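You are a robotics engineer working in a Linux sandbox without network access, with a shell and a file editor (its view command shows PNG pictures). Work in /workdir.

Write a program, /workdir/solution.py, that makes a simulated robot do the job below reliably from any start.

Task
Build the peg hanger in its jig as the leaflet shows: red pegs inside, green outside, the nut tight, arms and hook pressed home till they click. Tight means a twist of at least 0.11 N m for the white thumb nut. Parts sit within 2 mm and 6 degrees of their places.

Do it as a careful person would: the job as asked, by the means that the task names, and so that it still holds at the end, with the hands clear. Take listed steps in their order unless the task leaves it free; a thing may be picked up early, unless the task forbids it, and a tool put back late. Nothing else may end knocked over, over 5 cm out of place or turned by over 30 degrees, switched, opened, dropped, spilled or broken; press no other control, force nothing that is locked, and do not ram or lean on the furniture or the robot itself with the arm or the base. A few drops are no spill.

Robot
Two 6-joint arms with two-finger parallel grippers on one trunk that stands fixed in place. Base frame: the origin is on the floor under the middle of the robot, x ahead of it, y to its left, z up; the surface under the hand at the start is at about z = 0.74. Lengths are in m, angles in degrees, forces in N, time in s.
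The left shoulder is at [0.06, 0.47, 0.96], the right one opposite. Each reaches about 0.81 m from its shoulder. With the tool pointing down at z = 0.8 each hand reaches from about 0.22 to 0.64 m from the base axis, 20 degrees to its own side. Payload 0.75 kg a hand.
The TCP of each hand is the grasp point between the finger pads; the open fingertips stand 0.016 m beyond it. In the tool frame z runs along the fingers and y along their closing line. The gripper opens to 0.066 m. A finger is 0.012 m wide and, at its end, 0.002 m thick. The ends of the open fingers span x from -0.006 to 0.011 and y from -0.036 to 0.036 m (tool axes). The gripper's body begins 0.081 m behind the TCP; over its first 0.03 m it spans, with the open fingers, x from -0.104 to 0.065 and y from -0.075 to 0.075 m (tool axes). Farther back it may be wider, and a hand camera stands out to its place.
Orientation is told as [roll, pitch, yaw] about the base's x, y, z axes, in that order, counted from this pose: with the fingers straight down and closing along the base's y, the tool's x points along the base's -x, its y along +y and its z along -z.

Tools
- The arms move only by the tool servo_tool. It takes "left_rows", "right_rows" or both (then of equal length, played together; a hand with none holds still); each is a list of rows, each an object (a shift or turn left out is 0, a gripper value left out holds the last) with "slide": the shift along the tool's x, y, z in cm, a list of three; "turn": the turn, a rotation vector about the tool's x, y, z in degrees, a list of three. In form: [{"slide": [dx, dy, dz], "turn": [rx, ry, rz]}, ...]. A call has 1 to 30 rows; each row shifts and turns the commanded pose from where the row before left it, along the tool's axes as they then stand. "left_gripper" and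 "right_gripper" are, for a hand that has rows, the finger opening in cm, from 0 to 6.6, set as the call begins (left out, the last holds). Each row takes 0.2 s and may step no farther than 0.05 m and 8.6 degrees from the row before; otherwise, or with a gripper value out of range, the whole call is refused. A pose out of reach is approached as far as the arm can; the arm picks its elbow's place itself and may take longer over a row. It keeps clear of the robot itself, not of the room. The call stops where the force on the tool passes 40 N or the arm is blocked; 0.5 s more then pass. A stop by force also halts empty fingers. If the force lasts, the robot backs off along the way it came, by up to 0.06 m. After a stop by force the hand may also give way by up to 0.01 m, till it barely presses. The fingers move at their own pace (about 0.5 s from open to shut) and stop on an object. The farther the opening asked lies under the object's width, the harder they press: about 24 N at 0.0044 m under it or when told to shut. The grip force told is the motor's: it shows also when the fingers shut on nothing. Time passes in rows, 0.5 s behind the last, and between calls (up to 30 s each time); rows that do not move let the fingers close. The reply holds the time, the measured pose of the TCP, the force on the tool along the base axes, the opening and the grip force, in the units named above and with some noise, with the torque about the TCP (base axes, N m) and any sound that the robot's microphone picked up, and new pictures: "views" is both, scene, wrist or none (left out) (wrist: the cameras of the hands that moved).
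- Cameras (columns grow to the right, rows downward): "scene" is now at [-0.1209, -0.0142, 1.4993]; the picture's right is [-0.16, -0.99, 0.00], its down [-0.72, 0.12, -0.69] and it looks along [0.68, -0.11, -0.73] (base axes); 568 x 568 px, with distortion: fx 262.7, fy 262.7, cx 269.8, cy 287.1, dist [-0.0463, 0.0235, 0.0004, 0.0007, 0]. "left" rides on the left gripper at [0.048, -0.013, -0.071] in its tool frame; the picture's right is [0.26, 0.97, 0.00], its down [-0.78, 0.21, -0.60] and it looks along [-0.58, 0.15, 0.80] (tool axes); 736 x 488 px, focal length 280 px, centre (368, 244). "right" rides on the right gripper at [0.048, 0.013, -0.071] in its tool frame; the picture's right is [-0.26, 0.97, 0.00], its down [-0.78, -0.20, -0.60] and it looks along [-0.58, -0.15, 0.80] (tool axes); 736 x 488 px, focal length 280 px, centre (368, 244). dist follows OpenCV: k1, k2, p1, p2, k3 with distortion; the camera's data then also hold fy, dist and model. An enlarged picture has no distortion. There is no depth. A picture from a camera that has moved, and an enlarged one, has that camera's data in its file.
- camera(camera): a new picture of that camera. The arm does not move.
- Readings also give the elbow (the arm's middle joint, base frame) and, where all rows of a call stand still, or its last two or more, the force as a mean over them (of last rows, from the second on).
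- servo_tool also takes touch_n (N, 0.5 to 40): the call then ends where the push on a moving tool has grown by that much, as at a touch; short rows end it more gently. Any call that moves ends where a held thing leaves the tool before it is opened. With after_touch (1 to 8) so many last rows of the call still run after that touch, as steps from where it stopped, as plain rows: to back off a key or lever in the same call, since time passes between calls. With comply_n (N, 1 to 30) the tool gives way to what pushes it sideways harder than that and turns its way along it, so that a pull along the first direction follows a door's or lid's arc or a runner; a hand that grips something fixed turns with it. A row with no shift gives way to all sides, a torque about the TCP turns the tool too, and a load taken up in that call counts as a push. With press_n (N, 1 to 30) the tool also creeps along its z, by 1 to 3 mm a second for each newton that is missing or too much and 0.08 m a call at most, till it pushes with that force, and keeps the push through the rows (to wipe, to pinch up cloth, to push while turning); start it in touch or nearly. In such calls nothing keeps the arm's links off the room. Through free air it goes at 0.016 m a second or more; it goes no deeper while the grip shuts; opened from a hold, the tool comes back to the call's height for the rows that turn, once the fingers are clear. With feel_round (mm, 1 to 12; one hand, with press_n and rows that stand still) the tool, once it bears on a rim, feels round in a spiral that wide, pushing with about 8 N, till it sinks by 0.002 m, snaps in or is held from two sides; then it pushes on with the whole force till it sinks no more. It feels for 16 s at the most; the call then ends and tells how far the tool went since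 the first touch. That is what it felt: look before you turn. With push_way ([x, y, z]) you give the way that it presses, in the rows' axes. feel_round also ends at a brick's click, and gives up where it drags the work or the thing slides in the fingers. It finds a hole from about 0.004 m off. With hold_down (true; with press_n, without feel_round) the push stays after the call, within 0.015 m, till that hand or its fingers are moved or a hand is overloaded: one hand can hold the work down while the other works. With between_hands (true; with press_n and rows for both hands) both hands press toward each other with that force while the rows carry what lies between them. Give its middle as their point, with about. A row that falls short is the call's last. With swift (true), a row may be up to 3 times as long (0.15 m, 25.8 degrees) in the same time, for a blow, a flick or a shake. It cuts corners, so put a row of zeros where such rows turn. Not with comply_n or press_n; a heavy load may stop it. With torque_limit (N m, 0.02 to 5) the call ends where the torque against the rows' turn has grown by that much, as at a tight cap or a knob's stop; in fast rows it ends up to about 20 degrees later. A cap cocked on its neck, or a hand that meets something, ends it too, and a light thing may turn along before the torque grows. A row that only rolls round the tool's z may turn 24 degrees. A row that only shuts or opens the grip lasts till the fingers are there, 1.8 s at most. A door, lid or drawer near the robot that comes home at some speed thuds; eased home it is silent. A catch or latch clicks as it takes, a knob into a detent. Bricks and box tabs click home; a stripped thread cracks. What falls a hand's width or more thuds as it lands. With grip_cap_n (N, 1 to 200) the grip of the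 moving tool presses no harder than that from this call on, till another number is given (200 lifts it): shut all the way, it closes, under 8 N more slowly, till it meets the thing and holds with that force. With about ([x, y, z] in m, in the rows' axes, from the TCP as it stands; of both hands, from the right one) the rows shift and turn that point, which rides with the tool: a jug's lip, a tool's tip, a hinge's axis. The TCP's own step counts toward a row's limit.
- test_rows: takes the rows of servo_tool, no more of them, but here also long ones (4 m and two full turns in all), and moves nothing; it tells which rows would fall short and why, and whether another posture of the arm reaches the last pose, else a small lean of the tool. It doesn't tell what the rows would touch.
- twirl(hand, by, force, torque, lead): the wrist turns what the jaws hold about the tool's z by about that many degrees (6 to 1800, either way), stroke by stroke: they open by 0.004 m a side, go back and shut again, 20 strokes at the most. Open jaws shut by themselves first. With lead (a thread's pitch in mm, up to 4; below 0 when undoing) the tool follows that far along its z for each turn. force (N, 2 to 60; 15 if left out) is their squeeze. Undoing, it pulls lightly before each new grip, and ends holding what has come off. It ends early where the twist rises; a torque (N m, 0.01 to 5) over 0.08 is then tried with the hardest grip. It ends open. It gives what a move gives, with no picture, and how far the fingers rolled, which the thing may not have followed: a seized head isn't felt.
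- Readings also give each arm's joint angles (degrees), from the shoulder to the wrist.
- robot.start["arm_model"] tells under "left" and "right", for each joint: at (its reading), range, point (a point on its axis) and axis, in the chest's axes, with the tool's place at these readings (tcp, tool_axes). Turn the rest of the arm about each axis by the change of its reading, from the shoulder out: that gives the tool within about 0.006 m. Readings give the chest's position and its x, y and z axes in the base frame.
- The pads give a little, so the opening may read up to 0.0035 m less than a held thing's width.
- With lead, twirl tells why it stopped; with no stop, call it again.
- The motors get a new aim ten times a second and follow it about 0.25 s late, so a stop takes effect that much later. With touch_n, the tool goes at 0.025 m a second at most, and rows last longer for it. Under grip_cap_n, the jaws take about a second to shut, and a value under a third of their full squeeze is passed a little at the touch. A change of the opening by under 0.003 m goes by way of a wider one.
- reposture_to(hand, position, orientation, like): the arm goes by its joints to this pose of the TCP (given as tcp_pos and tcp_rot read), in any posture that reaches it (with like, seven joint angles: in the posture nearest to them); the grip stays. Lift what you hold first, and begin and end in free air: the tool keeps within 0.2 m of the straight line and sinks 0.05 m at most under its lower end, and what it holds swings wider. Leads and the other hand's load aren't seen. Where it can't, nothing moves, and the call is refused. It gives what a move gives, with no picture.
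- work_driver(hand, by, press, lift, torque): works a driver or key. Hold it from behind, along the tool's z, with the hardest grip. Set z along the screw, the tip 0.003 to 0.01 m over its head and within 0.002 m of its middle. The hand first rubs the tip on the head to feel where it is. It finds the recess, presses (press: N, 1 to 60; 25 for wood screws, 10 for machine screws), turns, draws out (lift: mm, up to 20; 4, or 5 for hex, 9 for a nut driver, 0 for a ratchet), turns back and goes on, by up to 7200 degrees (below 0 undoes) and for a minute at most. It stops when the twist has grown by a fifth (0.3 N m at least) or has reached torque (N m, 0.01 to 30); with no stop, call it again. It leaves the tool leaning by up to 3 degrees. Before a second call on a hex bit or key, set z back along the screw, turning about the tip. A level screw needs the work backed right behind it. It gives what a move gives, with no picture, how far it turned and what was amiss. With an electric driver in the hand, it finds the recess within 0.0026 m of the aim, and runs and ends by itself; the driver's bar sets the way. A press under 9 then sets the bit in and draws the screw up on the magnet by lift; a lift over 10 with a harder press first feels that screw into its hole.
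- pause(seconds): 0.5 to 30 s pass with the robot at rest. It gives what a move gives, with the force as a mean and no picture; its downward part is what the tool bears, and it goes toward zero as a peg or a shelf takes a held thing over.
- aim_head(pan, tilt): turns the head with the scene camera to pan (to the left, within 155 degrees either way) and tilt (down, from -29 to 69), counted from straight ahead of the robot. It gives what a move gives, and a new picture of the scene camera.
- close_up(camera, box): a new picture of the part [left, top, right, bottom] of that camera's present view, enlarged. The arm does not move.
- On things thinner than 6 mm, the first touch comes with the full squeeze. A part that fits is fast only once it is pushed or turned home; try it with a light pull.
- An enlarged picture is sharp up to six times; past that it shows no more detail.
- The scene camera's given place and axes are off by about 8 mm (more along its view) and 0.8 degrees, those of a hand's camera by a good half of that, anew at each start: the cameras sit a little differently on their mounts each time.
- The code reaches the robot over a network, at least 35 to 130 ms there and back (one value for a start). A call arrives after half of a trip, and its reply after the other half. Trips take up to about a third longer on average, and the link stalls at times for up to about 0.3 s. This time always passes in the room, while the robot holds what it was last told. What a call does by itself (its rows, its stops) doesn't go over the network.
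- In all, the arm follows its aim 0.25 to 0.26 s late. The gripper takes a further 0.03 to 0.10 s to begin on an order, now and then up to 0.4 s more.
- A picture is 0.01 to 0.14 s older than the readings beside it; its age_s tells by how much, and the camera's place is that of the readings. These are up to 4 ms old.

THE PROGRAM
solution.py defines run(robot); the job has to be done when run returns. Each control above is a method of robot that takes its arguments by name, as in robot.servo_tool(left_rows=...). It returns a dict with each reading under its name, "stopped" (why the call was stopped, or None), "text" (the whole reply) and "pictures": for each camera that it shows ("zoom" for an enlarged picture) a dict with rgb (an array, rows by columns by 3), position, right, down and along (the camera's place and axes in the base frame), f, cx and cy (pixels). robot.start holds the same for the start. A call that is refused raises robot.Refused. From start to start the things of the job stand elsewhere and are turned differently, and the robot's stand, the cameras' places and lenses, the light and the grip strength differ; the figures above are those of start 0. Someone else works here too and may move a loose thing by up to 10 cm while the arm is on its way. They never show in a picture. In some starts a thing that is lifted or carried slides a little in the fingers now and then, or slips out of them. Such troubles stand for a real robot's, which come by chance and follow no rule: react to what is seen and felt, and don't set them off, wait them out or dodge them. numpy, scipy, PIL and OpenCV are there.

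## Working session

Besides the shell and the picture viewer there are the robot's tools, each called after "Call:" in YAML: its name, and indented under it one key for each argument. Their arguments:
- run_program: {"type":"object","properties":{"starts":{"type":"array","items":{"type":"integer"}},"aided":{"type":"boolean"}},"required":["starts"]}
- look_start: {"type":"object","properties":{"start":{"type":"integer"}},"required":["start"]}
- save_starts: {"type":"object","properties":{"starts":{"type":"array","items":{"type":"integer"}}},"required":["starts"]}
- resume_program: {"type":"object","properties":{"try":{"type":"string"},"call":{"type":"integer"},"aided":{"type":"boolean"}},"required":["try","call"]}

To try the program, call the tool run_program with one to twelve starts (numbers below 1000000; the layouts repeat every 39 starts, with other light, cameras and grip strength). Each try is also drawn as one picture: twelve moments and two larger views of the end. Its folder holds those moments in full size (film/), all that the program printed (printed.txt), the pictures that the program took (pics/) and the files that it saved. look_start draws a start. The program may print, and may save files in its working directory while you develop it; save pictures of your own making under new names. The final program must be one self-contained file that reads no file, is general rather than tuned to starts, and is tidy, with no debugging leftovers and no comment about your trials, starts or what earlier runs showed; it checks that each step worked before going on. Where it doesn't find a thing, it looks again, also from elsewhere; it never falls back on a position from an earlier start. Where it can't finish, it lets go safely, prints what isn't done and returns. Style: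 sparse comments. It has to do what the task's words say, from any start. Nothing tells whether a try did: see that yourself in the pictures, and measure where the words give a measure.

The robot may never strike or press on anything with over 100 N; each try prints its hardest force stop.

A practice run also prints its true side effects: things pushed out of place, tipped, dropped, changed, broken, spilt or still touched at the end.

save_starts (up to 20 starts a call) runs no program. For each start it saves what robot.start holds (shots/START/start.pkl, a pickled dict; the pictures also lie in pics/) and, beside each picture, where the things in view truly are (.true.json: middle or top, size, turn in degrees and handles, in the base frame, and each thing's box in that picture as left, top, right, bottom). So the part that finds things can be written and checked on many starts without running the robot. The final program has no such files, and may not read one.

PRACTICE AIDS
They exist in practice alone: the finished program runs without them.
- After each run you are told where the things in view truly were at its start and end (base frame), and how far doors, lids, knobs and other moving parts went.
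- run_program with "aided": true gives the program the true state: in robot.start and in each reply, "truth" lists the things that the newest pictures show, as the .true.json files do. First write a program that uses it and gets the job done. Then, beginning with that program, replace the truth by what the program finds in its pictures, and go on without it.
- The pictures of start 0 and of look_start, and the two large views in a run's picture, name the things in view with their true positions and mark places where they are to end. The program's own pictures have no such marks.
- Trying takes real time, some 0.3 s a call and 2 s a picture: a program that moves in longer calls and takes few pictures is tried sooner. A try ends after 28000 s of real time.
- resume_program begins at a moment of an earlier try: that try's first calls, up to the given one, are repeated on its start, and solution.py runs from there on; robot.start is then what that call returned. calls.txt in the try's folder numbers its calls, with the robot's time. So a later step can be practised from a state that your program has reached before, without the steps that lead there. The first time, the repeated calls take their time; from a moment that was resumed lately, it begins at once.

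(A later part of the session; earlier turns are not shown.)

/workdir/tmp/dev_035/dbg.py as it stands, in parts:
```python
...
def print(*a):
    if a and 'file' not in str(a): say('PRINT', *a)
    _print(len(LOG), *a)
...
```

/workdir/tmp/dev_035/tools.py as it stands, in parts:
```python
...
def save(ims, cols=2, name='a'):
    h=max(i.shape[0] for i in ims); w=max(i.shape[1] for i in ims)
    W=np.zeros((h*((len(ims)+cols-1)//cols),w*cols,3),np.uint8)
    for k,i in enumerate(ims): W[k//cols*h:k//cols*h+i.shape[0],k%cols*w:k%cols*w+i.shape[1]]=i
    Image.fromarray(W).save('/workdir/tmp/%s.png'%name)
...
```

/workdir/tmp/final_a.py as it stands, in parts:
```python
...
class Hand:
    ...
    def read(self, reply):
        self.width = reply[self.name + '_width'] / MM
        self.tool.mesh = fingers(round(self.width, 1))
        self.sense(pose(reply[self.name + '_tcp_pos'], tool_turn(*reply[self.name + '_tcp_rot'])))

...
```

```bash
cd /workdir && sed -n 828,908p solution.py && sed -n 968,982p solution.py && python3 - <<'E'
from PIL import Image, ImageDraw
import glob,os
def sheet(run, lo, hi, out, size=250, cols=7):
    t={int(l.split()[0]):float(l.split()[1]) for l in open(f'runs/{run}/calls.txt') if l.strip()}
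    fs=[f for f in sorted(glob.glob(f'runs/{run}/pics/*.png')) if lo<=t.get(int(os.path.basename(f).split('_')[0]),0)<=hi]
    rows=(len(fs)+cols-1)//cols
    S=Image.new('RGB',(cols*size,rows*size))
    for i,f in enumerate(fs):
        im=Image.open(f).convert('RGB'); im.thumbnail((size,size))
        n=int(os.path.basename(f).split('_')[0])
        ImageDraw.Draw(im).text((3,3),f'{n} {t.get(n,0):.0f}s',fill=(255,255,0))
        S.paste(im,(i%cols*size,i//cols*size))
    S.save(out); print(out,len(fs))
sheet('036_start23',300,470,'tmp/s23.png',220,8)
sheet('037_start38',500,700,'tmp/s38.png',220,8)
E
```

```text
    def toil(self, T, height):
        return np.maximum(self.strain(T), self.strain(raised(T, height)))

    def send(self, aims, grip=None, pace=0.04, rest=0, **options):
        rows, T = [], self.joints.forward(self.aim)[0]
        for aim in aims:
            self.aim = np.clip(aim, self.joints.limits[:, 0] + 0.01, self.joints.limits[:, 1] - 0.01)
            self.aim[2] = max(self.aim[2], self.joints.zero[2] + 7 * DEG)
            T, last = self.joints.forward(self.aim)[0], T
            rows += rows_between(last, T, pace)
        rows += [STILL] * rest
        if grip is not None:
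            options[self.name + '_gripper'] = float(np.clip(grip, 0, OPEN)) / 10
        for i in range(0, len(rows), 30):
            reply = self.call('servo_tool', **{self.name + '_rows': rows[i:i + 30]}, **options)
            if reply['stopped'] or 'out of reach' in reply['text']:
                self.aim = self.joints.q + self.sag(self.joints.q)
            if self.held and self.emptied:
                raise Mishap(f'the {self.held.name} slipped out')
            if reply['stopped']:
                break
        return reply

    def move(self, *poses, free=True, **options):
        """Along straight lines through the poses. In free air the outcome also shows where the aim stands."""
        start = self.joints.q
        path = [self.angles(T) for T in poses]
        ways = np.tanh(np.diff([start, *path], axis=0) / (0.5 * DEG))
        reply = self.send([q + self.sag(q) + LAG * way for q, way in zip([start, *path], [ways[0], *ways])], **options)
        if free and abs(self.joints.q - path[-1]).max() > 8 * DEG:
            raise Mishap(f'the {self.name} arm did not follow')
        if free:
            rest = self.joints.q + self.sag(self.joints.q)
            lag = self.aim - rest
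            lag += 0.6 * ways[-1] ** 4 * (LAG * ways[-1] - lag)
            self.aim = rest + np.clip(lag, -2 * LAG - 0.3 * DEG, 2 * LAG + 0.3 * DEG)
        return reply

    def miss(self, goal, point):
        """The step to the goal, about a point that rides with the tool."""
        return gap(goal @ pose(point), self.tool.world @ pose(point))

    def trim(self, step, point):
        """A small step, made mostly by the joints that stick least."""
        J = lever(-carry(self.tool.world, point)) @ self.joints.basis()
        weights = 1 / np.r_[[0.4 * MM] * 3, [1.0 * DEG] * 3] ** 2
        shy = 1 / (np.array([0.2, 0.2, 1.5, 4, 4, 4]) * DEG) ** 2
        turn = np.linalg.solve(J.T * weights @ J + np.diag(shy), J.T * weights @ step)
        return self.send([self.aim + turn * [1.3, 1.3, 1.1, 0.9, 0.8, 1.2]])

    def settle(self, goal, point=np.zeros(3), across=1.0, up=1.5, turn=2.0, tries=7):
        for _ in range(tries):
            step = self.miss(goal, point)
            if norm(step[:2]) < across * MM and abs(step[2]) < up * MM and norm(step[3:]) < turn * DEG:
                return True
            if norm(step[:3]) > 6 * MM or norm(step[3:]) > 3 * DEG:
                self.move(goal)
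            else:
                self.trim(step, point)
        return False

    def torques(self, force):
        """What the joints bear when the fingertips press down with that force."""
        return -force * (lever(-0.012 * self.tool.world[:3, 2]) @ self.joints.jacobian)[2]

    def push(self, goal, force):
        """Aims so far beyond the goal that the soft joints press down with that force."""
        q, torques = self.angles(goal), self.torques(force)
        return self.send([q + self.sag(q) + torques / STIFFNESS + LAG * np.tanh(torques / 1.5)], pace=0.004, rest=2)

    def grip(self, width, rest=2, **options):
        return self.send([], grip=width, rest=rest, **options)


# ---------------------------------------------------------------- the bench

TURNS = np.array([flat((0, 0, 0), yaw) for yaw in np.arange(24) * 15 * DEG])
LEVELS = np.array([0, 9, 16.5, 75, 100]) * MM
LYING = spread([4, 4, 2], [5, 5, 8])
LEANS = np.arange(-48, 49, 4) * DEG

        self.things = [self.table]

    def call(self, name, **arguments):
        try:
            reply = getattr(self.robot, name)(**arguments)
        except self.robot.Refused as refusal:
            raise Mishap(f'the robot refused a call ({refusal})') from None
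        if 'left_tcp_pos' in reply:
            for hand in self.hands:
                hand.read(reply)
        self.sounds += str(reply.get('heard') or '')
        return reply

    def other(self, hand):
        return self.hands[hand is self.hands[0]]
tmp/s23.png 31
tmp/s38.png 43
```

View /workdir/runs/037_start38/film.png

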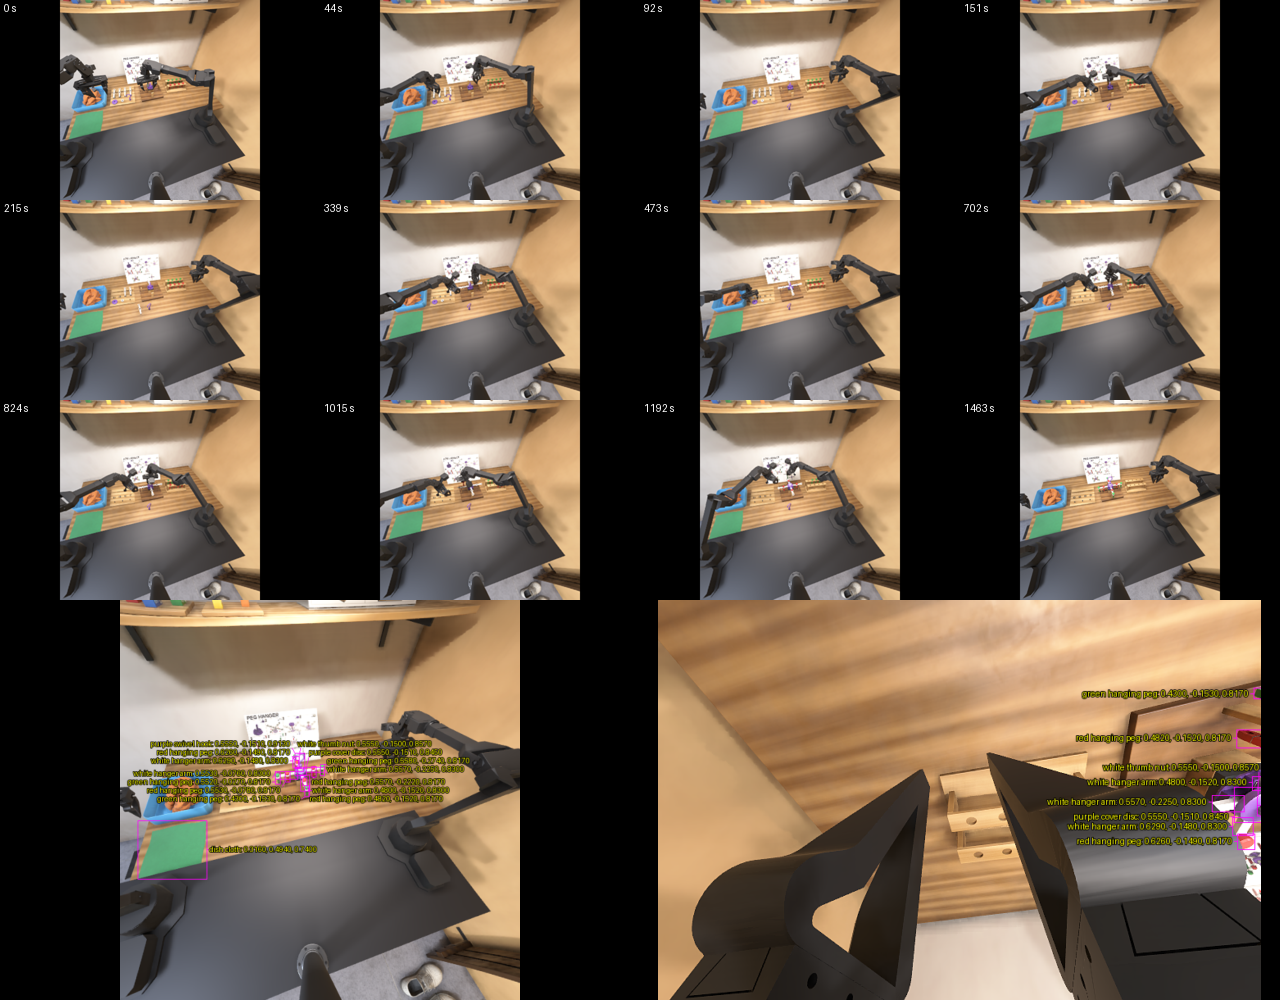

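View /workdir/tmp/s38.png

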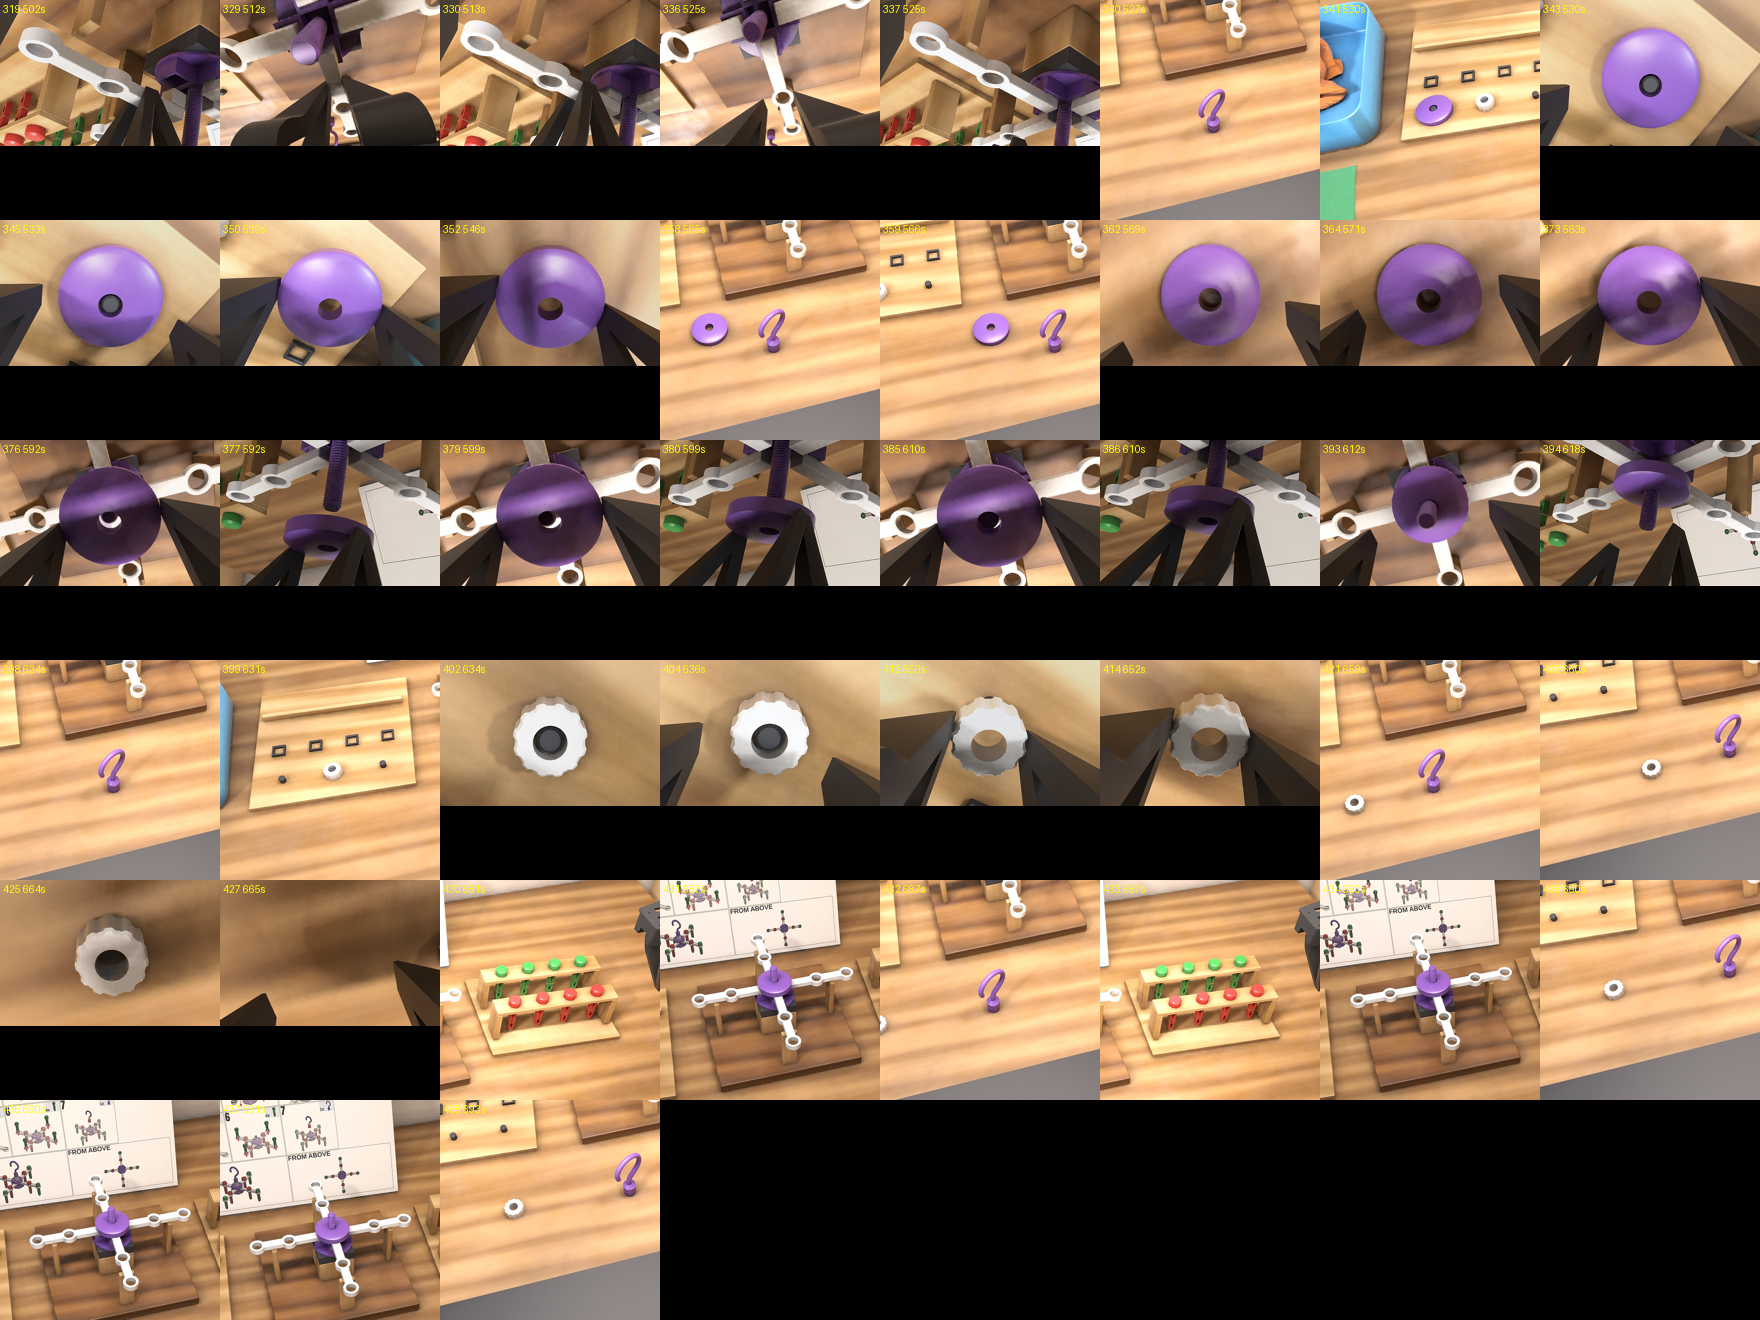

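View /workdir/tmp/s23.png

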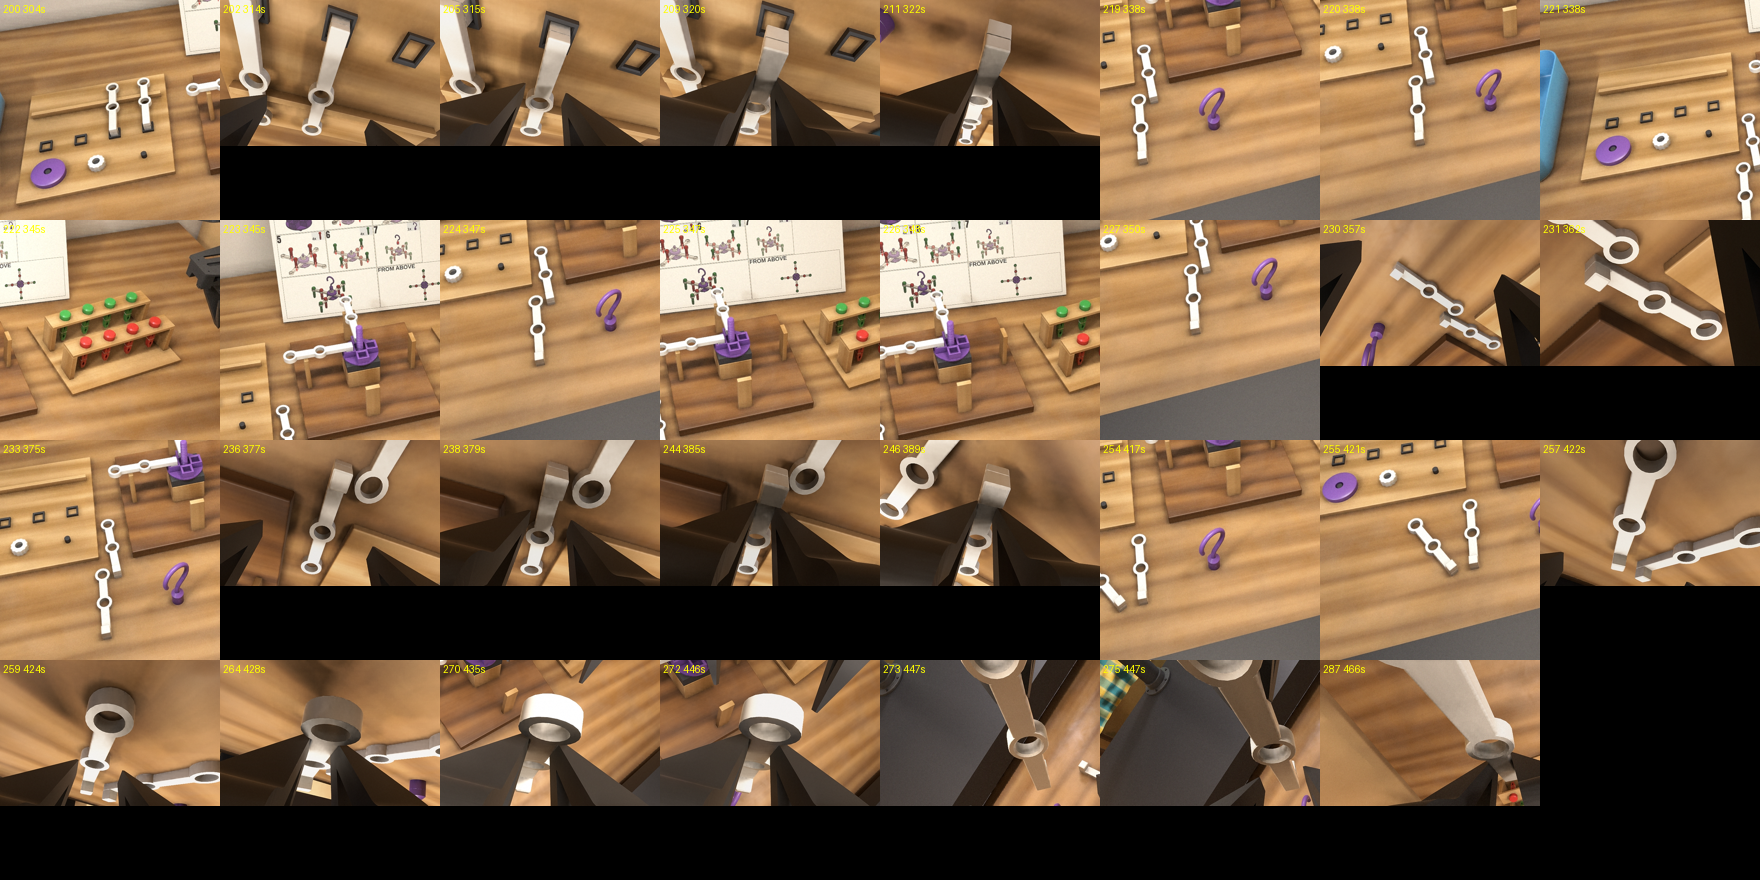

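```bash
cd /workdir && python3 - <<'E'
from PIL import Image, ImageDraw
import glob,os,json
run='037_start38'
t={int(l.split()[0]):float(l.split()[1]) for l in open(f'runs/{run}/calls.txt') if l.strip()}
fs=[f for f in sorted(glob.glob(f'runs/{run}/pics/*.png')) if t.get(int(os.path.basename(f).split('_')[0]),0)>=690]
size,cols=150,13
rows=(len(fs)+cols-1)//cols
S=Image.new('RGB',(cols*size,rows*size))
for i,f in enumerate(fs):
    im=Image.open(f).convert('RGB'); im.thumbnail((size,size))
    n=int(os.path.basename(f).split('_')[0])
    ImageDraw.Draw(im).text((3,3),f'{n} {t.get(n,0):.0f}s',fill=(255,255,0))
    S.paste(im,(i%cols*size,i//cols*size))
S.save('tmp/s38b.png'); print(len(fs))
E
sed -n 1171,1213p solution.py
```

```text
145
    def travel(self, hand, goal, grip=None):
        """Through free air, no higher than needed."""
        points = gripper_points(round(max(hand.width, grip or 0)))[0][::2]
        if hand.held:
            points = np.vstack([points, carry(hand.held.local, hand.held.mesh.skin)])
        partner = self.other(hand)
        solids = self.obstacles(hand.held) + [(b.mesh, b.world) for b in (partner.tool, partner.palm)]
        start, goal = hand.tool.world, hand.joints.within_reach(goal, 0.004)
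        a, b = hand.joints.inverse(start), hand.joints.inverse(goal)
        n = int(norm((b - a) * [0.6, 0.4, 0.3, 0.2, 0.2, 0.14]) / 0.035) + 1
        way = [hand.joints.forward(a + (b - a) * t)[0] for t in np.linspace(0, 1, 2 * n + 1)]
        best = -np.inf, None
        for level in min(start[2, 3], goal[2, 3]) + np.arange(0, 0.26, 0.02):
            path = [hand.joints.within_reach(raised(T, max(0, level - T[2, 3])), 0.004) for T in way]
            room = self.room_for(np.vstack([carry(T, points) for T in path[1:-1]]), solids).min()
            best = max(best, (room, path), key=lambda option: option[0])
            if room > 0.02:
                break
        path = [start, *best[1][::2], goal]
        hand.move(*[T for T, last in zip(path[1:], path) if norm(gap(T, last)) > 1e-3] or [goal], grip=grip, rest=2)

    def park(self, *hands):
        for hand in hands:
            goal = pose(hand.joints.shoulder * [1, 1.06, 1] + [0.28, 0, 0.05], tool_turn(0, 0, 0))
            if norm(gap(goal, hand.tool.world)) > 0.08:
                self.travel(hand, goal)

    def make_way(self, hand, point):
        partner = self.other(hand)
        if norm((partner.tool.place - point)[:2]) < 0.27:
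            self.park(partner)

    def view(self, hand, point, distance=0.33, lean=0, swing=0):
        """Goes where the hand's camera sees the point between its fingers, looking away from its shoulder."""
        eye = hand.camera.local[:3, 3]
        sight = unit(-eye)
        yaw = heading(point - hand.joints.shoulder) - heading(tool_turn(0, -lean, 0) @ sight)
        R = tool_turn(0, -lean, yaw / DEG + swing)
        self.travel(hand, pose(point - R @ (eye + distance * sight), R), None if hand.held else OPEN)

    def nearest(self, point):
        return min(self.hands, key=lambda hand: norm(hand.joints.shoulder - point) + bool(hand.held))
```

View /workdir/tmp/s38b.png

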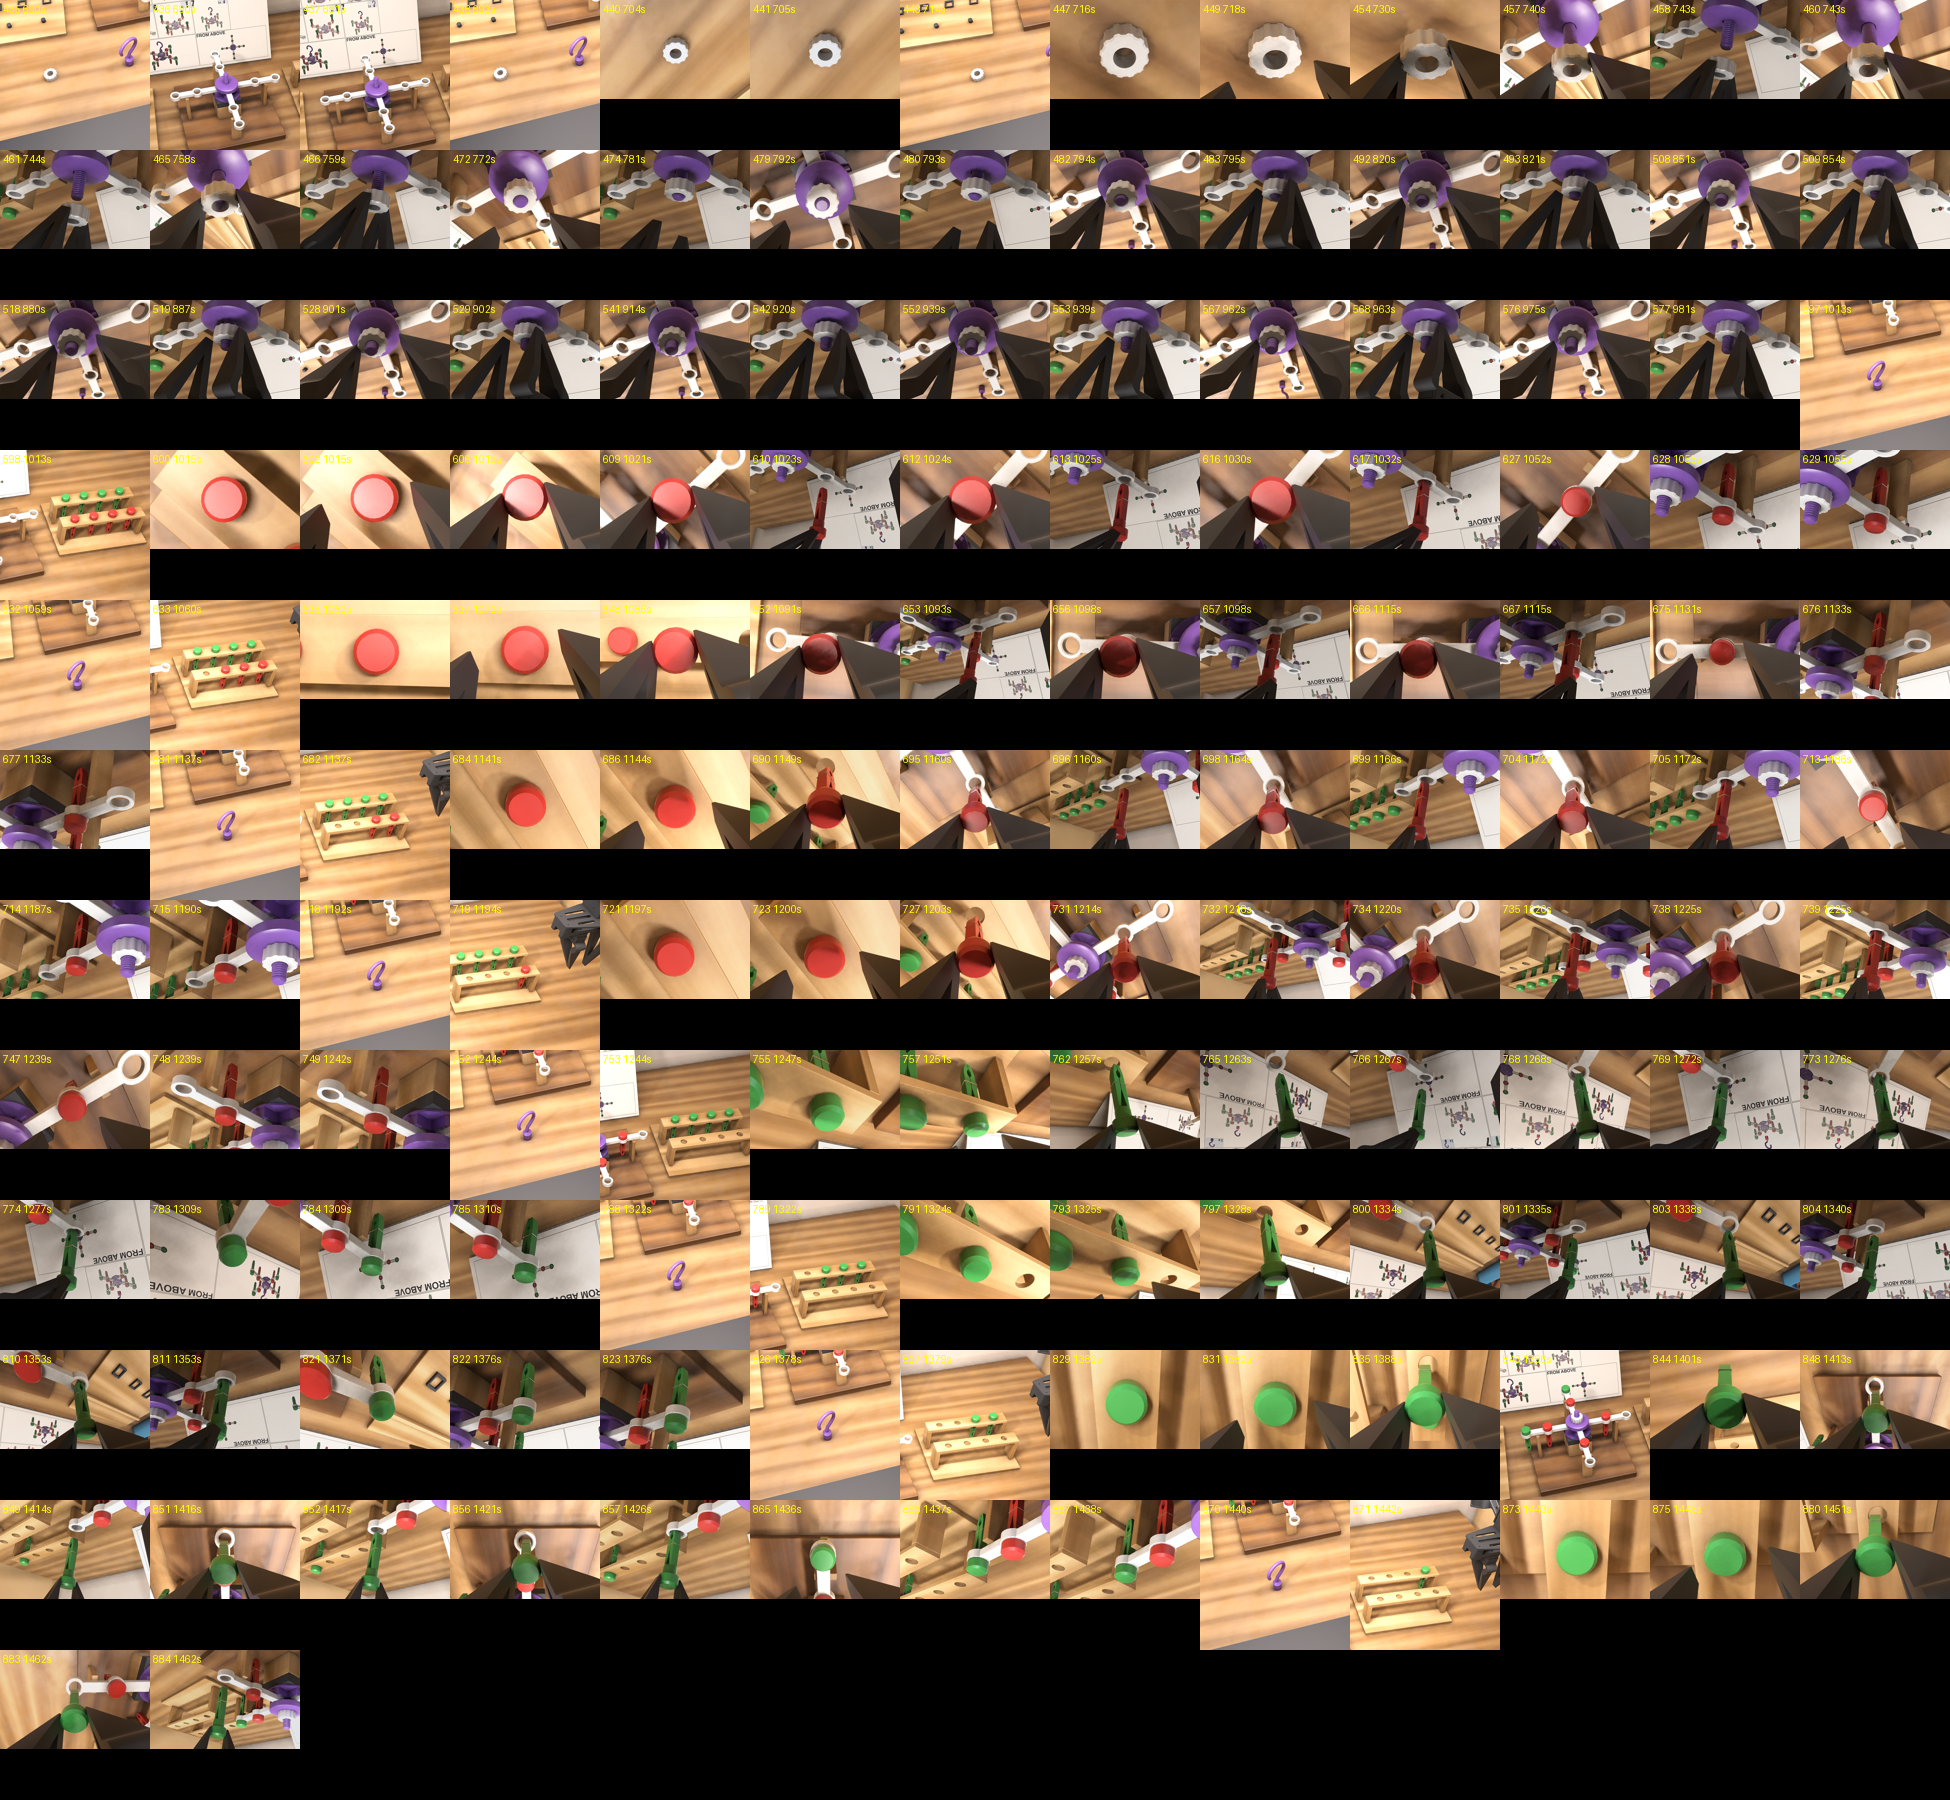

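```bash
cd /workdir && ls runs/037_start38/pics | grep png | tail -32 | tr '\n' ' '; echo; sed -n 755,812p runs/037_start38/calls.txt | tr '\n' ';'; echo; grep -c "close_up\|camera" runs/037_start38/calls.txt; ls runs/037_start38/pics | grep -c png; cat runs/037_start38/pics/843_zoom.json | head -c 600; python3 - <<'E'
import glob,os
for run,want in (('037_start38',(425,427,835,843,844)),('036_start23',(209,219))):
    calls=[l.split() for l in open(f'/workdir/runs/{run}/calls.txt') if 'close_up' in l]
    fs=sorted(int(os.path.basename(f).split('_')[0]) for f in glob.glob(f'/workdir/runs/{run}/pics/*zoom.png'))
    print(run,len(calls),len(fs),[(n,calls[fs.index(n)]) for n in want])
E
```

```text
857_zoom.png 865_zoom.png 866_zoom.png 867_zoom.png 870_zoom.png 871_zoom.png 873_zoom.png 875_zoom.png 880_zoom.png 883_zoom.png 884_zoom.png 886_zoom.png 887_zoom.png 891_zoom.png 892_zoom.png 902_zoom.png 903_zoom.png 904_zoom.png 907_zoom.png 909_zoom.png 911_zoom.png 917_zoom.png 920_zoom.png 921_zoom.png 923_zoom.png 924_zoom.png 934_zoom.png 935_zoom.png 940_zoom.png 941_zoom.png 944_zoom.png 945_zoom.png 
755 1247.3 s servo_tool;756 1249.3 s servo_tool;757 1251.0 s servo_tool;758 1252.7 s servo_tool;759 1253.4 s servo_tool;760 1254.8 s servo_tool;761 1256.6 s servo_tool;762 1256.7 s close_up;763 1257.0 s close_up;764 1257.3 s close_up;765 1262.8 s servo_tool;766 1267.4 s servo_tool;767 1267.5 s close_up;768 1267.6 s close_up;769 1272.3 s servo_tool;770 1272.4 s close_up;771 1273.9 s servo_tool;772 1274.0 s close_up;773 1275.7 s servo_tool;774 1277.1 s servo_tool;775 1279.5 s servo_tool;776 1279.6 s close_up;777 1286.4 s servo_tool;778 1287.8 s servo_tool;779 1294.5 s servo_tool;780 1296.8 s servo_tool;781 1303.5 s servo_tool;782 1304.5 s servo_tool;783 1309.3 s servo_tool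;784 1309.4 s close_up;785 1310.1 s close_up;786 1314.9 s servo_tool;787 1321.6 s servo_tool;788 1321.7 s close_up;789 1321.9 s close_up;790 1323.9 s servo_tool;791 1324.0 s close_up;792 1324.2 s close_up;793 1325.1 s servo_tool;794 1327.3 s servo_tool;795 1328.1 s servo_tool;796 1328.2 s close_up;797 1328.4 s close_up;798 1330.4 s servo_tool;799 1332.0 s servo_tool;800 1333.8 s servo_tool;801 1335.4 s servo_tool;802 1336.9 s servo_tool;803 1338.3 s servo_tool;804 1340.3 s servo_tool;805 1340.4 s close_up;806 1340.7 s close_up;807 1340.9 s close_up;808 1345.7 s servo_tool;809 1352.6 s servo_tool;810 1352.7 s close_up;811 1352.8 s close_up;812 1357.3 s servo_tool;
310
313
{"position": [-0.125, -0.023, 1.4827], "right": [-0.2692, -0.9631, 0.0], "down": [-0.7716, 0.2157, -0.5985], "along": [0.5764, -0.1611, -0.8011], "f": 1498.5, "cx": 372.8, "cy": 538.9, "age_s": 0.022}037_start38 307 307 [(425, ['380', '598.9', 's', 'close_up']), (427, ['382', '600.5', 's', 'close_up']), (835, ['776', '1279.6', 's', 'close_up']), (843, ['784', '1309.4', 's', 'close_up']), (844, ['785', '1310.1', 's', 'close_up'])]
036_start23 325 325 [(209, ['179', '267.9', 's', 'close_up']), (219, ['188', '285.3', 's', 'close_up'])]
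```

```bash
cd /workdir && cat > solution.py <<'E'
def run(robot):
    print(robot.start['text'])
    print('stopped:', robot.start['stopped'])
E
cmp tmp/final_a.py runs/037_start38/solution.py && echo "final copy is safe"
```

```text
final copy is safe
```

Call:
resume_program:
  try: "037_start38"
  call: 780

```text
start 38: the program ran to its end; ended at 1297 s after 0 calls; force stops 0; side effects: hanger green is still touched; picture: runs/038_start38/film.png
truly, at the start (base frame, m): white hanger arm middle [0.621, 0.251, 0.759], turned -4.0 degrees; red hanging peg middle [0.528, -0.376, 0.792], turned -94.0 degrees; green hanging peg middle [0.608, -0.382, 0.792], turned -94.0 degrees; white hanger arm middle [0.617, 0.191, 0.759], turned -4.0 degrees; red hanging peg middle [0.525, -0.426, 0.792], turned -94.0 degrees; green hanging peg middle [0.605, -0.432, 0.792], turned -94.0 degrees; white hanger arm middle [0.613, 0.131, 0.759], turned -4.0 degrees; red hanging peg middle [0.521, -0.476, 0.792], turned -94.0 degrees; green hanging peg middle [0.601, -0.481, 0.792], turned -94.0 degrees; white hanger arm middle [0.609, 0.071, 0.759], turned -4.0 degrees; red hanging peg middle [0.518, -0.526, 0.792], turned -94.0 degrees; green hanging peg middle [0.598, -0.531, 0.792], turned -94.0 degrees; purple cover disc middle [0.502, 0.248, 0.754], turned 86.0 degrees; white thumb nut middle [0.497, 0.168, 0.755], turned 86.0 degrees; purple swivel hook middle [0.492, 0.088, 0.795], turned -94.0 degrees; purple hanger hub middle [0.555, -0.15, 0.84], turned -90.0 degrees
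truly, at the end (base frame, m): white hanger arm middle [0.629, -0.151, 0.83], turned 0.0 degrees; red hanging peg middle [0.626, -0.151, 0.817], turned -90.0 degrees; green hanging peg middle [0.679, -0.151, 0.817], turned -89.0 degrees; white hanger arm middle [0.555, -0.076, 0.83], turned 90.0 degrees; red hanging peg middle [0.555, -0.078, 0.817], turned 90.0 degrees; green hanging peg middle [0.555, -0.027, 0.817], turned -90.0 degrees; white hanger arm middle [0.555, -0.225, 0.83], turned -90.0 degrees; red hanging peg middle [0.555, -0.223, 0.817], turned 90.0 degrees; green hanging peg middle [0.551, -0.275, 0.964], turned 91.0 degrees; white hanger arm middle [0.48, -0.15, 0.83], turned 180.0 degrees; red hanging peg middle [0.482, -0.151, 0.817], turned -91.0 degrees; green hanging peg middle [0.597, -0.531, 0.792], turned -94.0 degrees; purple cover disc middle [0.555, -0.151, 0.845], turned 159.0 degrees; white thumb nut middle [0.555, -0.151, 0.857], turned 106.0 degrees; purple swivel hook middle [0.33, -0.084, 0.786], turned -59.0 degrees; purple hanger hub middle [0.555, -0.151, 0.84], turned -90.0 degrees
time: 1296.8
left_tcp_pos: [0.4375, -0.0863, 0.9595]
left_tcp_rot: [1.9, -28.2, -70.8]
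left_ft_force: [-1.4, 2.2, 0.8]
left_ft_torque: [-0.1, -0.02, -0.05]
left_width: 0.0658
left_finger_force: 0.0
left_joint angles: [54.1, 60.9, 0.0, 13.2, 6.2, 78.3, -16.1]
left_elbow: [0.2309, 0.2343, 1.0539]
right_tcp_pos: [0.5484, -0.2726, 1.0074]
right_tcp_rot: [0.3, -2.5, 102.2]
right_ft_force: [-6.4, -1.2, -2.4]
right_ft_torque: [0.04, -0.02, -0.03]
right_width: 0.0203
right_finger_force: 33.1
right_joint angles: [21.1, 37.5, 0.0, 43.9, 2.5, 98.6, -80.8]
right_elbow: [0.2741, -0.3871, 1.1619]
right joints allow a turn about the tool's z of: [250.0, -90.0]
chest position: [0.0001, 0.0001, 0.9601]
chest axes: [[1.0, 0.0, 0.0], [0.0, 1.0, 0.0], [0.0, 0.0, 1.0]]
head pan, tilt: [-15.6, 53.2]
stopped: None
```

```bash
cd /workdir && cp tmp/final_a.py solution.py && for d in runs/036_start* runs/037_start*; do cmp solution.py $d/solution.py || echo DIFF $d; done; python3 -c "import ast;ast.parse(open('solution.py').read());print('parses')"; grep -n "open(\|imwrite\|truth\|pickle" solution.py; echo "--- retries"; grep -H "Trying\|Stopped" runs/036_start*/printed.txt runs/037_start*/printed.txt; grep -l "is built" runs/036_start*/printed.txt runs/037_start*/printed.txt | wc -l; python3 - <<'E'
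from PIL import Image, ImageDraw
import glob,os
S=Image.new('RGB',(4*400,2*400))
for i,s in enumerate(range(32,39)):
    fs=sorted(glob.glob(f'/workdir/runs/037_start{s}/pics/*zoom.png'),key=lambda f:int(os.path.basename(f).split('_')[0]))
    im=Image.open(fs[-1]).convert('RGB'); im.thumbnail((400,400))
    ImageDraw.Draw(im).text((4,4),str(s),fill=(255,255,0))
    S.paste(im,(i%4*400,i//4*400))
S.save('/workdir/tmp/ends37.png')
E
```

```text
parses
--- retries
runs/036_start22/printed.txt:Trying again: the arm has slid in the fingers.
runs/036_start22/printed.txt:Trying again: the arm has slid in the fingers.
runs/036_start24/printed.txt:Trying again: the red peg is not seated.
runs/036_start26/printed.txt:Trying again: the red peg is not seated.
runs/036_start26/printed.txt:Trying again: the red peg is not seated.
runs/036_start26/printed.txt:Trying again: the green peg is not seated.
runs/036_start28/printed.txt:Trying again: the cover disc sticks.
runs/036_start30/printed.txt:Trying again: the green peg is not seated.
runs/037_start38/printed.txt:Trying again: the thumb nut is not where it was.
runs/037_start38/printed.txt:Trying again: the left arm did not follow.
19
```

View /workdir/tmp/ends37.png

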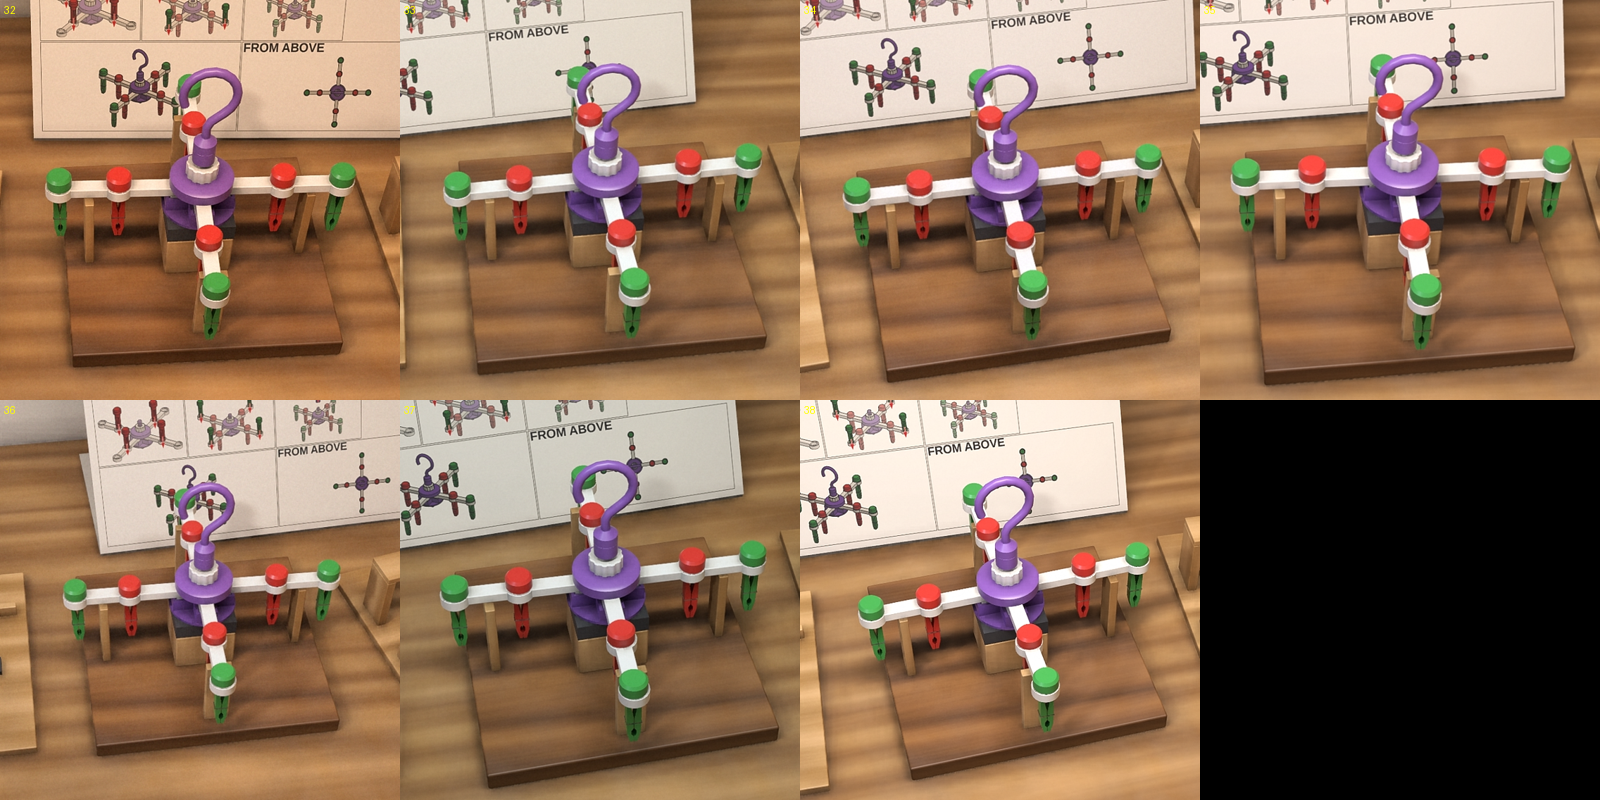

